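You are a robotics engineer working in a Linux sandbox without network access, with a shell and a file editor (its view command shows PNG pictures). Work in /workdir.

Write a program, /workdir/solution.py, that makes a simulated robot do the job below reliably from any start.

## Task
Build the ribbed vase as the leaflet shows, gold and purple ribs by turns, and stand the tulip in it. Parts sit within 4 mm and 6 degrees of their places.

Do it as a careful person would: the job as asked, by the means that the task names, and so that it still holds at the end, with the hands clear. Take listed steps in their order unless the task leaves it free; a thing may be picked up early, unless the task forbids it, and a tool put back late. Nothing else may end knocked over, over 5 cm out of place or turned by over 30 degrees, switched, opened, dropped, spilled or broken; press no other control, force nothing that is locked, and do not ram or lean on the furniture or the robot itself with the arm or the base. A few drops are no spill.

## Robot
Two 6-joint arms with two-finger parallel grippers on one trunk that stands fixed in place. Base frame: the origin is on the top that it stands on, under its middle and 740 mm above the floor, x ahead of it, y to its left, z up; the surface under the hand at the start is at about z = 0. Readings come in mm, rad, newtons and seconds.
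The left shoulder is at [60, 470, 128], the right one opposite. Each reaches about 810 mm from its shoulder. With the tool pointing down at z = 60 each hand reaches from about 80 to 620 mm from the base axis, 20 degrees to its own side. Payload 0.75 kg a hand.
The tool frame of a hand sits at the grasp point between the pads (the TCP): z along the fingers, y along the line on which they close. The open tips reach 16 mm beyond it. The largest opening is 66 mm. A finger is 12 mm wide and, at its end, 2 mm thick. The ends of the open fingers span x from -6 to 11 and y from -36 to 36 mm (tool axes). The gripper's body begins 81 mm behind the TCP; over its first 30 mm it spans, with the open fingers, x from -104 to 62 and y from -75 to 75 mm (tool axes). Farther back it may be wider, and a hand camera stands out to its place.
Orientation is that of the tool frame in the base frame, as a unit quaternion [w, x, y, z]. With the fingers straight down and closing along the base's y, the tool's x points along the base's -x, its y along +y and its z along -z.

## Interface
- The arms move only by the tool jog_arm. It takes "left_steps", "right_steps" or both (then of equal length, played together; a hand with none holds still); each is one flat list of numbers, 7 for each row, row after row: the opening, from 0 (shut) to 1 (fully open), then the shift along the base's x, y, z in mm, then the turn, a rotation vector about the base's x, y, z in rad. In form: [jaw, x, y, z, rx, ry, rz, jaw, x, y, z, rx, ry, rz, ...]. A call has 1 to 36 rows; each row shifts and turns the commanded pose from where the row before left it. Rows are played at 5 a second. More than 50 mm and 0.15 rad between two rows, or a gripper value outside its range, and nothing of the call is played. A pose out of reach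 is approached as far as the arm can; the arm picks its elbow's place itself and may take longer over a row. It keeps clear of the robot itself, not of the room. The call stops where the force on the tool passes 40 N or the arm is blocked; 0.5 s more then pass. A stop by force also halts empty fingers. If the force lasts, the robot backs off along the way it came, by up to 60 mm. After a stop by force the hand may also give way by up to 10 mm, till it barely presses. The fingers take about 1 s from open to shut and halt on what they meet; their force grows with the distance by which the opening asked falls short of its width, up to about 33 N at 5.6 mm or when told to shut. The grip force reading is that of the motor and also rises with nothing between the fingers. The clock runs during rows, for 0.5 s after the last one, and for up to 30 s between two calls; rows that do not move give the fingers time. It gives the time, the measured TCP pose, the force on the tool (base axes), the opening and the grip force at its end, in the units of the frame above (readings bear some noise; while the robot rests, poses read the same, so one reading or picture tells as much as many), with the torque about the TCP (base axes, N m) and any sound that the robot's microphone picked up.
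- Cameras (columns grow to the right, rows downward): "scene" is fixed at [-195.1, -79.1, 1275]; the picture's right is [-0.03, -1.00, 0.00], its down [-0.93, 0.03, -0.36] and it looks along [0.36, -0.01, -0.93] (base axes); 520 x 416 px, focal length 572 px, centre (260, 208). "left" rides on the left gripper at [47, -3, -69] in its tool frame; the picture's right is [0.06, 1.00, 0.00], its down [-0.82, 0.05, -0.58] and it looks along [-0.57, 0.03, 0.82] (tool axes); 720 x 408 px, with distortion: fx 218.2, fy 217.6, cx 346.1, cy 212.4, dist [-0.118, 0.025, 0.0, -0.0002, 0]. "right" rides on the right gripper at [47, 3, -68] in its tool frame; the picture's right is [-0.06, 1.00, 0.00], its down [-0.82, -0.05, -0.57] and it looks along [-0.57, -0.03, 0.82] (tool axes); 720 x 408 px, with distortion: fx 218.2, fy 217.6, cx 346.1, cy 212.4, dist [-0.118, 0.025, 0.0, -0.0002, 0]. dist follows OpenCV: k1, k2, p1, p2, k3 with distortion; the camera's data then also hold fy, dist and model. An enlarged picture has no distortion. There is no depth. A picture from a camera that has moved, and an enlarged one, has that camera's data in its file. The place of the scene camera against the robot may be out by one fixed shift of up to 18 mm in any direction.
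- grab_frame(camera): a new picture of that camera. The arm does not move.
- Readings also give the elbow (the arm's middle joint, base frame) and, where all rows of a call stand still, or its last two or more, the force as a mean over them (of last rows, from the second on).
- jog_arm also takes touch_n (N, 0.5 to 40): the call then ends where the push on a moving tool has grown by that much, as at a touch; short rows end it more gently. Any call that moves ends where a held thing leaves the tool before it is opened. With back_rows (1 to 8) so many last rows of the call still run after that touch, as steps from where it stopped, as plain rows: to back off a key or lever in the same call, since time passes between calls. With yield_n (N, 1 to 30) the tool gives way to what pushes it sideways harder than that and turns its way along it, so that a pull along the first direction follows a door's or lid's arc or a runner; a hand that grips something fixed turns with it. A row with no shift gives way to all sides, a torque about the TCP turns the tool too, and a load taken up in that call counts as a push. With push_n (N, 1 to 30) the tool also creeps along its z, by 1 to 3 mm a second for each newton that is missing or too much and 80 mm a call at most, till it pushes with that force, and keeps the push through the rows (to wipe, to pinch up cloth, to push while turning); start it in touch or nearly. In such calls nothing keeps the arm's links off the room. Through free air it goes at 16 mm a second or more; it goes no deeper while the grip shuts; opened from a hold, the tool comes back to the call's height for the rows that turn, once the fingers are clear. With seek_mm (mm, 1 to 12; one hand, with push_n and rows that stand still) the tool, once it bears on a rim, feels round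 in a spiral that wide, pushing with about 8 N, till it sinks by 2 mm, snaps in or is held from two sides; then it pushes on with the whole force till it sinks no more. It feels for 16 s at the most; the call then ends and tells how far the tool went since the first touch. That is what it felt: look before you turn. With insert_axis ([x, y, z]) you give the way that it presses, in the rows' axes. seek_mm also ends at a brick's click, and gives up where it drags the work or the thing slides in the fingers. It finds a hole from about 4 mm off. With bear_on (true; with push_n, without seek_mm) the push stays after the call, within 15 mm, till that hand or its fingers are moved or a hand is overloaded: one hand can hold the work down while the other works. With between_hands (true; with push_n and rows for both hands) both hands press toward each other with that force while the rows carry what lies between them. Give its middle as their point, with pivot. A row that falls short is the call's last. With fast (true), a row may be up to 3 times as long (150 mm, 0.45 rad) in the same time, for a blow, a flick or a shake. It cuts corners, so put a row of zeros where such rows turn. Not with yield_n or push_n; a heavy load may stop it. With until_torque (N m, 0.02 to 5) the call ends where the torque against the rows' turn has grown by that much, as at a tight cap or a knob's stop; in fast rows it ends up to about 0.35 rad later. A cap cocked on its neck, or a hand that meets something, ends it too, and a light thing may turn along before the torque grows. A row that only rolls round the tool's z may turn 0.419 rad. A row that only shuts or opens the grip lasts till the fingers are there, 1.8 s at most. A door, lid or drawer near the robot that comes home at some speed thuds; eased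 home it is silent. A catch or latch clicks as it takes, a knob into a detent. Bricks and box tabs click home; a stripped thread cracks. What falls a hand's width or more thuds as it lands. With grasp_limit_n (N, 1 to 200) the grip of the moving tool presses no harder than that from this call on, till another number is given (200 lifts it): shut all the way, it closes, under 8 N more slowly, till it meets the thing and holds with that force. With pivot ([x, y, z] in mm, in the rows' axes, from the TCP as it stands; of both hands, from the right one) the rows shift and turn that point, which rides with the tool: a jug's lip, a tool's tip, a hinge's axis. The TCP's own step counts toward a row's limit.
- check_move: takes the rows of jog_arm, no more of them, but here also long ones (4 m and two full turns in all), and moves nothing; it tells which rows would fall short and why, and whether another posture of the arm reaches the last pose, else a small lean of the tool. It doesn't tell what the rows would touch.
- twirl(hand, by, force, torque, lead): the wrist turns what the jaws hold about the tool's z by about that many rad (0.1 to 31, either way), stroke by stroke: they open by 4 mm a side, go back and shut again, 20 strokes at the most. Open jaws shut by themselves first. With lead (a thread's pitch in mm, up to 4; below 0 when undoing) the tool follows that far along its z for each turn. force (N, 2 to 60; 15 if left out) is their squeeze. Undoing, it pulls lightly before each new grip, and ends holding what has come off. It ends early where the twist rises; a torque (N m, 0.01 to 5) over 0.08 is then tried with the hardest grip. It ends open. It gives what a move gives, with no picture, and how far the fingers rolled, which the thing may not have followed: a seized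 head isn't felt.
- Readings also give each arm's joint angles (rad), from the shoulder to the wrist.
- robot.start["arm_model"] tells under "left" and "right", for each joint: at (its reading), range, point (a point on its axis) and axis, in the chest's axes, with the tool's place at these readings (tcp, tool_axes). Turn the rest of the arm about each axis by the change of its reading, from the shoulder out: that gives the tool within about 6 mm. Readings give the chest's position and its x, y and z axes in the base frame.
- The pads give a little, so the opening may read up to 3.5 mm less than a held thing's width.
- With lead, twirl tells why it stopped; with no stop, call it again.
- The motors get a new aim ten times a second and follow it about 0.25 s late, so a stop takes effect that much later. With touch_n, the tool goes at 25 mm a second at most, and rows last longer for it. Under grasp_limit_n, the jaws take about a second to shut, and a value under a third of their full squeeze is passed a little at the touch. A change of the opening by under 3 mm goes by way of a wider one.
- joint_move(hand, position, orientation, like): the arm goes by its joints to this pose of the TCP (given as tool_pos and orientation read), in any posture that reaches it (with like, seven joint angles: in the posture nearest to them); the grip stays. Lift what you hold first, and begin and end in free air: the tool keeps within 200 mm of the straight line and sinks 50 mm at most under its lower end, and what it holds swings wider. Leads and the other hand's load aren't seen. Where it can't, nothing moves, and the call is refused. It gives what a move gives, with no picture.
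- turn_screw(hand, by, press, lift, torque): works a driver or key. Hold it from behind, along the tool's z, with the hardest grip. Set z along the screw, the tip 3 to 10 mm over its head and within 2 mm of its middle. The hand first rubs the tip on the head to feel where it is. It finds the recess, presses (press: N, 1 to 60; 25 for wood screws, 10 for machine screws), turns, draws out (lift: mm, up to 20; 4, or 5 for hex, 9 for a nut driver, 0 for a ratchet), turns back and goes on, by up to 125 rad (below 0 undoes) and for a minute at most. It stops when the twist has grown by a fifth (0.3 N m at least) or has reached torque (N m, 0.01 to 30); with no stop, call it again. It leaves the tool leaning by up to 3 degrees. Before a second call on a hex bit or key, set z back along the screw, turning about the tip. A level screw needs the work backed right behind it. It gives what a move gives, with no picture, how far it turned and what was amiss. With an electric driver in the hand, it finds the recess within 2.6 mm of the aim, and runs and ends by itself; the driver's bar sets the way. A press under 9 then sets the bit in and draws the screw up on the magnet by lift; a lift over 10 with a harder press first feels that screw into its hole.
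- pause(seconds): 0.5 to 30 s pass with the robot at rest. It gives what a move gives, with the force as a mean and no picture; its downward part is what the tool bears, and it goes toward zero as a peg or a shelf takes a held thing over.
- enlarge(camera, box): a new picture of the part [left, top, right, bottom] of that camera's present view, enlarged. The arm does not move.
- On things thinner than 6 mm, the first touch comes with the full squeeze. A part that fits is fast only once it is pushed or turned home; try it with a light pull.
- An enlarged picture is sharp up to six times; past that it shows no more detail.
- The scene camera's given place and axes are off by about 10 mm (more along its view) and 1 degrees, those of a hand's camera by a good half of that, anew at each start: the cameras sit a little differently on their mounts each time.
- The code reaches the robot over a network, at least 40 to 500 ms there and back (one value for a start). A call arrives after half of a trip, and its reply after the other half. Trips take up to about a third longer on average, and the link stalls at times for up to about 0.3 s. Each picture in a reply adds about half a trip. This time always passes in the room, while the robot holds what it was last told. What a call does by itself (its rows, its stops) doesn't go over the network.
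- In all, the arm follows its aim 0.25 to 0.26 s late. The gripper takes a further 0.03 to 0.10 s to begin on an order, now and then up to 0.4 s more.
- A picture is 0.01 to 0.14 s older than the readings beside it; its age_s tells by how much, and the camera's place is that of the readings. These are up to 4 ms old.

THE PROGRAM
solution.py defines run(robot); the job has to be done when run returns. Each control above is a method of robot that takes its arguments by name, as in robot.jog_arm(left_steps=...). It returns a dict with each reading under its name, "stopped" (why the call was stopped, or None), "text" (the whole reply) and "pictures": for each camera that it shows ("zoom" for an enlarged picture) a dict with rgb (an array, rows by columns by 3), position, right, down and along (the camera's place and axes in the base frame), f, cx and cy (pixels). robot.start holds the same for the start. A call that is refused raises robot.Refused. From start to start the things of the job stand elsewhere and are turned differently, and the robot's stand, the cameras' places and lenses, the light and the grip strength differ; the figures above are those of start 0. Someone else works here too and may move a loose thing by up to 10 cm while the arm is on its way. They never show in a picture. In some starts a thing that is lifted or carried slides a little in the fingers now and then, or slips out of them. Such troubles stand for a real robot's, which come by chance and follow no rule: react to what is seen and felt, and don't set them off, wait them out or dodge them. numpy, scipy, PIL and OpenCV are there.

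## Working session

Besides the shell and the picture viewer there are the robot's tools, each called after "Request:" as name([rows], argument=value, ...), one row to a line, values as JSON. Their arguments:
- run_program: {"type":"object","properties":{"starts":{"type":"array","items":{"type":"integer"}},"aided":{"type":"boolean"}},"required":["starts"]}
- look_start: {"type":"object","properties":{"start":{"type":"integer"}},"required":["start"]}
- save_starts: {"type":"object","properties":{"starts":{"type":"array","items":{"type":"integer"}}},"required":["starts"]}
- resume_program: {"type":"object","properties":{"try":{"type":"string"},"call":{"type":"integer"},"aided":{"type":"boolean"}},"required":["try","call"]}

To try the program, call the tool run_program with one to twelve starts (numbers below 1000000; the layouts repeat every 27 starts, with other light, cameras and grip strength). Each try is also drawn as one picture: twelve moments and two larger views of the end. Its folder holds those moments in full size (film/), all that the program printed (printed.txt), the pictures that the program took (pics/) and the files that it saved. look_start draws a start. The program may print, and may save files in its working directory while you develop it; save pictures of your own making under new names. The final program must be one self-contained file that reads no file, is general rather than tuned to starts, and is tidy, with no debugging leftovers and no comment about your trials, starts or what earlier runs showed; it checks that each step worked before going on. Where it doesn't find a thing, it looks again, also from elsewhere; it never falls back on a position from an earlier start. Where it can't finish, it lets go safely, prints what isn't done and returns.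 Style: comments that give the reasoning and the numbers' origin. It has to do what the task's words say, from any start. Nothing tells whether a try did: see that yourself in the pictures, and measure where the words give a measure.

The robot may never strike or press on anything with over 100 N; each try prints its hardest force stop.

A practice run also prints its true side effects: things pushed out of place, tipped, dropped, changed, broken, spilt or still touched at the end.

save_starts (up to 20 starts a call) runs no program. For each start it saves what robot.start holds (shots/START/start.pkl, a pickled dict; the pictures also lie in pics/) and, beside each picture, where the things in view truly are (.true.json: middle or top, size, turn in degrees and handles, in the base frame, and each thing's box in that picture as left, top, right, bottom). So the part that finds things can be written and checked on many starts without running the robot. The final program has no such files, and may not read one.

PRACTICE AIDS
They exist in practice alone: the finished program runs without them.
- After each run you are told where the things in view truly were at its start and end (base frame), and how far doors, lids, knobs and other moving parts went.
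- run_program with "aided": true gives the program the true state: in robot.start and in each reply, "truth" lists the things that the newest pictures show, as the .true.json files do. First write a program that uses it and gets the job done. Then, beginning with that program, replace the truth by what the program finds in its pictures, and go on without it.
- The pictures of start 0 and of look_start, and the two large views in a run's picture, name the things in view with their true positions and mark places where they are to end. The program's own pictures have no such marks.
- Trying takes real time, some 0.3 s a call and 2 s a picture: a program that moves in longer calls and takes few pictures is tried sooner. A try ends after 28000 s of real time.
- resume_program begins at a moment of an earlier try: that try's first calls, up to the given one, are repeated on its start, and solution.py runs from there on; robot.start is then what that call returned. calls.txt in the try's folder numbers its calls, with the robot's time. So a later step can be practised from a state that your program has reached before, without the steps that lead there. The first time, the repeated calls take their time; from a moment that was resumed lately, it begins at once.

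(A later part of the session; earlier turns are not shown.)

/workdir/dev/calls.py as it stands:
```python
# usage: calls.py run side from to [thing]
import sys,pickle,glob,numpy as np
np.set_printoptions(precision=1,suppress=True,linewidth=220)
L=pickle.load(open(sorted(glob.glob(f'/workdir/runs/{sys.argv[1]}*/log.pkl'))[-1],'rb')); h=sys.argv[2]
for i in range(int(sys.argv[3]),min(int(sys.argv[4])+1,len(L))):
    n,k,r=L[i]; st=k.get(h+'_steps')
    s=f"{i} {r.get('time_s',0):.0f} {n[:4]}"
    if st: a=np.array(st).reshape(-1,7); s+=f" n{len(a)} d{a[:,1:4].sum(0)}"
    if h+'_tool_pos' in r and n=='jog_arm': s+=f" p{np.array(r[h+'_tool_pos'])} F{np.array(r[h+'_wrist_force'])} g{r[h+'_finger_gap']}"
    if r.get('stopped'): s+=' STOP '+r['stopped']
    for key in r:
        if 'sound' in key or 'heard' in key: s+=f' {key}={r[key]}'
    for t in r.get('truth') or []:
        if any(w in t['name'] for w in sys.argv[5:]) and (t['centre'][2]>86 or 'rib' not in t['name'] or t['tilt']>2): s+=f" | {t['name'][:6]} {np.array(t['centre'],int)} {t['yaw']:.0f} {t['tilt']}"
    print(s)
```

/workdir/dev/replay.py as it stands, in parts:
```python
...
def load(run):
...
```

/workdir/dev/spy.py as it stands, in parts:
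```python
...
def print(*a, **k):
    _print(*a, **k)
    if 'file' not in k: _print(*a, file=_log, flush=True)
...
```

View /tmp/a.png

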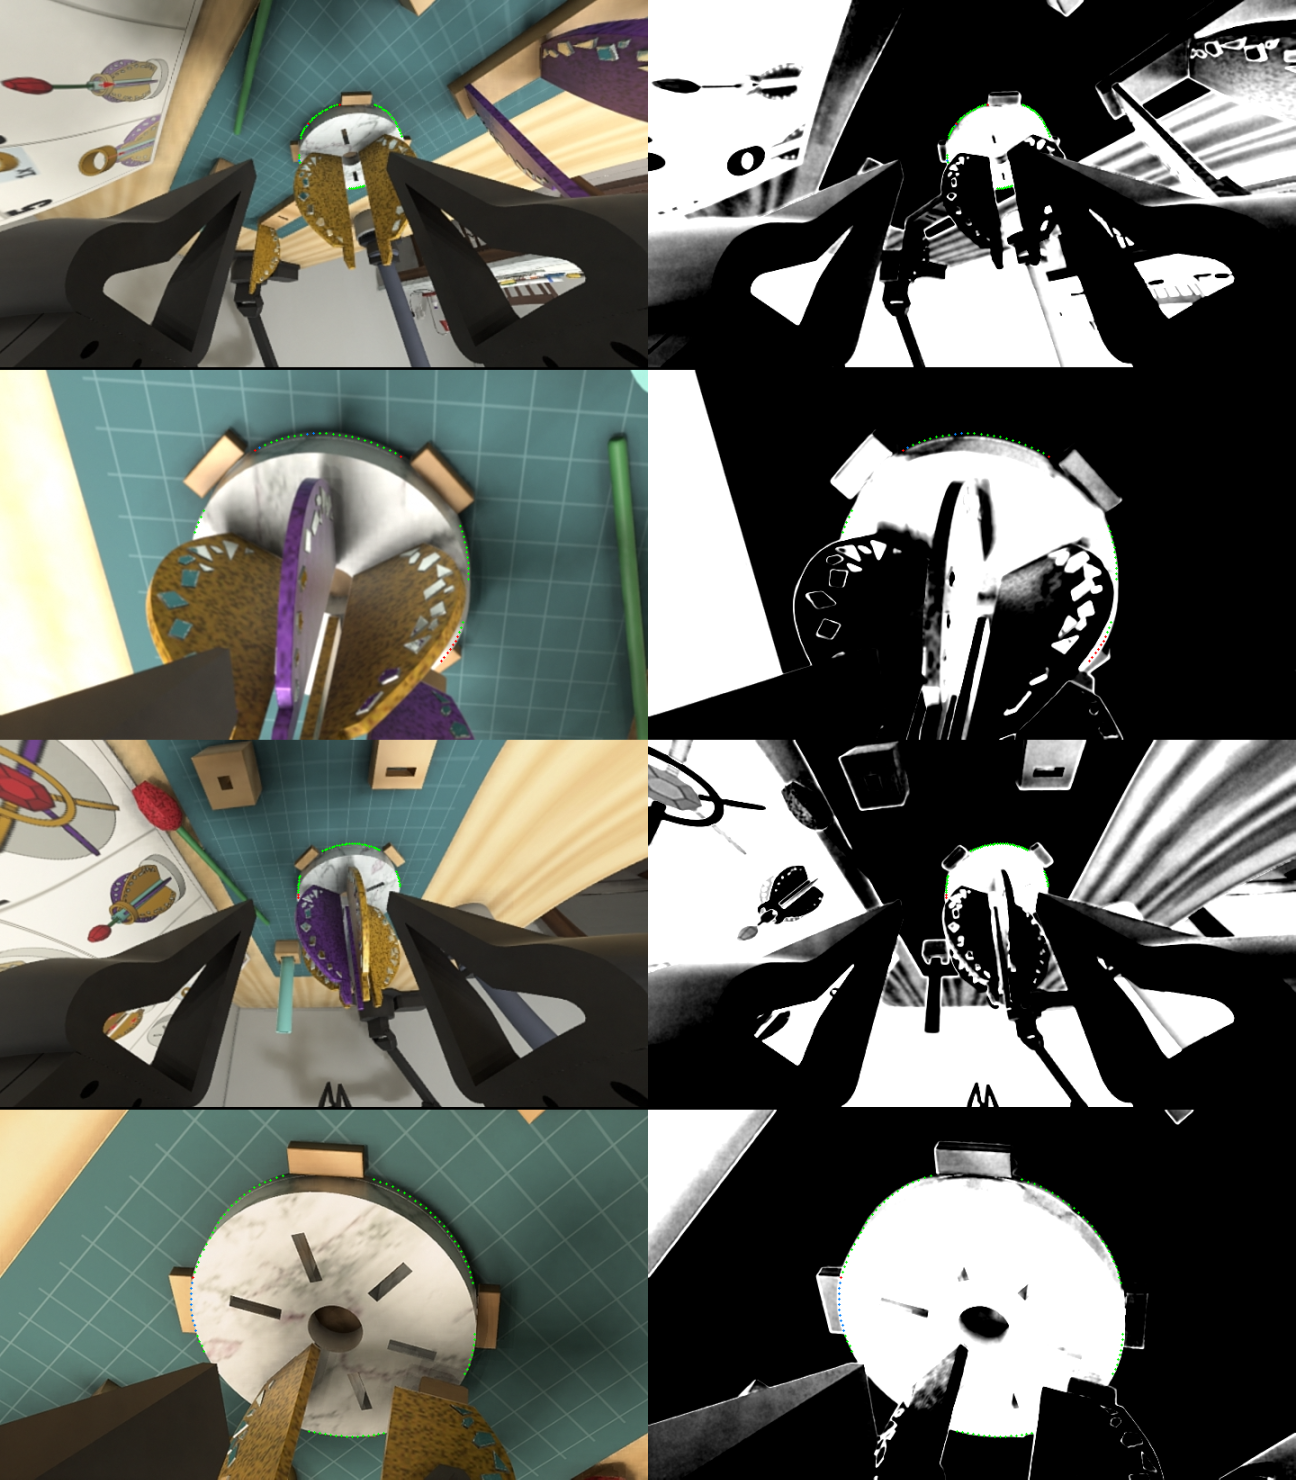

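```bash
cd /workdir && python3 - <<'E'
import pickle,numpy as np
np.set_printoptions(precision=1,suppress=True,linewidth=200)
for run in ('019_start5','019_start21','019_start8','019_start4'):
    L=pickle.load(open(f'/workdir/runs/{run}/log.pkl','rb')); last={}
    for i,(n,k,r) in enumerate(L):
        for t in r.get('truth') or []:
            if 'rib' in t['name'] and 86<t['centre'][2]<93:
                key=round(t['yaw']/60-.5)
                if last.get(key,0)!=t['tilt'] and max(t['tilt'],last.get(key,0))>=2: print(run,i,round(t['yaw']),t['centre'],t['tilt'])
                last[key]=t['tilt']
E
python3 dev/calls.py 019_start5 right 448 468 purple | cut -c1-200; cat /tmp/redo8.txt
```

```text
019_start5 159 30 [253.0, -77.0, 89.0] 2
019_start5 166 30 [251.0, -78.0, 88.0] 0
019_start5 457 -150 [183.0, -117.0, 91.0] 3
019_start5 458 -149 [182.0, -115.0, 89.0] 4
019_start5 464 -150 [182.0, -116.0, 89.0] 3
019_start5 483 -150 [180.0, -118.0, 88.0] 0
019_start21 391 -150 [181.0, -118.0, 88.0] 2
019_start21 392 -150 [181.0, -118.0, 88.0] 1
019_start21 440 -150 [179.0, -119.0, 88.0] 2
019_start21 441 -90 [218.0, -141.0, 88.0] 2
019_start21 441 -150 [178.0, -118.0, 88.0] 3
019_start21 442 -90 [219.0, -141.0, 88.0] 3
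019_start21 443 -150 [177.0, -119.0, 88.0] 4
019_start21 444 -90 [219.0, -141.0, 88.0] 2
019_start21 445 -90 [219.0, -144.0, 88.0] 4
019_start21 446 -90 [217.0, -141.0, 88.0] 0
019_start21 446 -150 [179.0, -118.0, 88.0] 2
019_start21 447 -150 [180.0, -120.0, 88.0] 0
019_start8 449 -150 [178.0, -71.0, 88.0] 3
019_start8 451 -150 [180.0, -70.0, 88.0] 0
019_start8 453 -151 [179.0, -71.0, 88.0] 2
019_start8 454 -150 [179.0, -71.0, 88.0] 1
019_start4 433 -150 [232.0, -118.0, 89.0] 2
019_start4 436 -150 [231.0, -119.0, 88.0] 0
019_start4 499 90 [269.0, -58.0, 88.0] 3
019_start4 500 90 [269.0, -58.0, 88.0] 2
019_start4 501 90 [266.0, -58.0, 88.0] 0
019_start4 508 90 [269.0, -58.0, 88.0] 2
019_start4 509 90 [268.0, -58.0, 88.0] 1
019_start4 515 90 [269.0, -58.0, 88.0] 2
019_start4 516 90 [269.0, -58.0, 88.0] 3
019_start4 517 90 [267.0, -58.0, 88.0] 0
019_start4 548 30 [304.0, -77.0, 88.0] 2
019_start4 549 90 [266.0, -55.0, 88.0] 3
019_start4 549 30 [304.0, -77.0, 88.0] 3
019_start4 550 90 [266.0, -58.0, 88.0] 0
019_start4 550 30 [302.0, -78.0, 88.0] 0
448 1122 jog_ n8 d[ 0.8  1.9 -1.3] p[ 176.3 -126.6  122.7] F[-0.1 -0.9 -2.1] g5.5 | purple [215 -57  88] 91 0 | purple [ 252 -118   88] -29 0 | purple [ 164 -128  120] -150 0
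449 1124 jog_ n9 d[15.6  9.7 -5.5] p[ 191.7 -116.4  117.3] F[ 1.3  2.4 -0.1] g5.5 | purple [215 -57  88] 91 0 | purple [ 252 -118   88] -29 0 | purple [ 180 -118  115] -149 0
450 0 grab | purple [215 -57  88] 91 0 | purple [ 252 -118   88] -29 0 | purple [ 180 -118  115] -149 0
451 1127 jog_ n6 d[-0.1 -0.2 -6.1] p[ 190.2 -117.6  111. ] F[-0.7 -0.4 -2.5] g5.5 | purple [215 -57  88] 91 0 | purple [ 252 -118   88] -29 0 | purple [ 179 -119  109] -150 1
452 1129 jog_ n6 d[ 0.7  0.4 -3.6] p[ 191.6 -116.3  107.8] F[-0.9  5.2  2.4] g5.5 | purple [215 -57  88] 91 0 | purple [ 252 -118   88] -29 0 | purple [ 180 -118  106] -150 0
453 1130 jog_ n5 d[ 0.1 -0.3 -0.2] p[ 191.9 -116.8  107.5] F[-1.   2.  -1.5] g5.5 | purple [215 -57  88] 91 0 | purple [ 252 -118   88] -29 0 | purple [ 180 -118  105] -150 0
454 1133 jog_ n8 d[ 0.   0.2 -6.6] p[ 192.9 -116.   103.6] F[-1.6  3.2  5.7] g5.6 | purple [215 -57  88] 91 0 | purple [ 252 -118   88] -29 0 | purple [ 181 -117  102] -149 1
455 1135 jog_ n8 d[ 1.   1.1 -3.2] p[ 194.1 -114.8  102.1] F[-1.3 -0.9  6.4] g5.6 | purple [215 -57  88] 91 0 | purple [ 252 -118   88] -29 0 | purple [ 183 -116  101] -149 3
456 1138 jog_ n8 d[ 0.   0.1 -1.5] p[ 194.  -116.    97.8] F[ 0.1 -4.8 -1. ] g5.6 | purple [215 -57  88] 91 0 | purple [ 251 -118   88] -29 0 | purple [ 183 -117   96] -150 3
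457 1140 jog_ n8 d[ 0.1  0.2 -4.3] p[ 194.  -115.5   92.5] F[-0.1 -1.9 -1. ] g5.6 | purple [215 -57  88] 91 0 | purple [ 251 -118   88] -29 0 | purple [ 183 -117   91] -150 3
458 1143 jog_ n8 d[ 0.1  0.2 -5.4] p[ 193.6 -114.1   90.6] F[-4.6 -0.6  8.9] g5.6 | purple [215 -57  88] 90 0 | purple [ 251 -118   88] -30 0 | purple [ 182 -115   89] -149 4
459 1145 jog_ n7 d[ 0.   0.1 -1.6] p[ 193.6 -113.8   90.6] F[-3.5  2.7 10.2] g6.0 | purple [215 -57  88] 90 0 | purple [ 251 -118   88] -30 0 | purple [ 182 -115   89] -149 4
460 1147 jog_ n8 d[-0.  0. -0.] p[ 193.7 -113.9   90.6] F[-1.9 -4.4  8.7] g6.0 | purple [215 -57  88] 90 0 | purple [ 251 -118   88] -30 0 | purple [ 182 -115   89] -149 4
461 1149 jog_ n7 d[-0.  0.  0.] p[ 193.8 -113.9   90.6] F[-3.6 -5.5  9. ] g6.0 | purple [215 -57  88] 90 0 | purple [ 251 -118   88] -30 0 | purple [ 182 -115   89] -150 4
462 1152 jog_ n8 d[-0. -0. -0.] p[ 193.9 -114.    90.6] F[-1.6 -1.9  8.7] g6.0 | purple [215 -57  88] 90 0 | purple [ 251 -118   88] -30 0 | purple [ 182 -115   89] -150 4
463 1154 jog_ n5 d[1.  1.4 5.8] p[ 193.9 -114.1   90.7] F[-1.1 -1.2 -0.4] g5.5 | purple [215 -57  88] 90 0 | purple [ 251 -118   88] -30 0 | purple [ 183 -115   89] -150 4
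464 1155 jog_ n2 d[0. 0. 0.] p[ 193.8 -114.1   90.7] F[-1.3 -2.9 -2.6] g16.7 | purple [215 -57  88] 90 0 | purple [ 251 -118   88] -30 0 | purple [ 182 -116   89] -150 3
465 1157 jog_ n9 d[-8.7 -5.8 17.4] p[ 186.1 -119.7  107.5] F[-0.3 -4.4 -4.2] g16.7 | purple [215 -57  88] 90 0 | purple [ 251 -118   88] -30 0 | purple [ 182 -116   89] -150 3
466 1160 jog_ n11 d[-19.6 -12.6  39.1] p[ 165.9 -131.   146.5] F[-1.   2.3 -0.3] g16.7 | purple [215 -57  88] 90 0 | purple [ 251 -118   88] -30 0 | purple [ 182 -116   89] -150 3
467 1169 jog_ n31 d[ 40.5 -83.2   2.3] p[ 206.9 -213.6  153.3] F[4.3 4.3 3.6] g65.4 | purple [215 -57  88] 90 0 | purple [ 251 -118   88] -30 0 | purple [ 182 -116   89] -150 3
468 0 grab | purple [215 -57  88] 90 0 | purple [ 251 -118   88] -30 0 | purple [ 182 -116   89] -150 3
the tube has slid too far in the fingers
the tube has slid too far in the fingers
the tube has slid too far in the fingers
the tube has slid too far in the fingers
end log
53 fits
```

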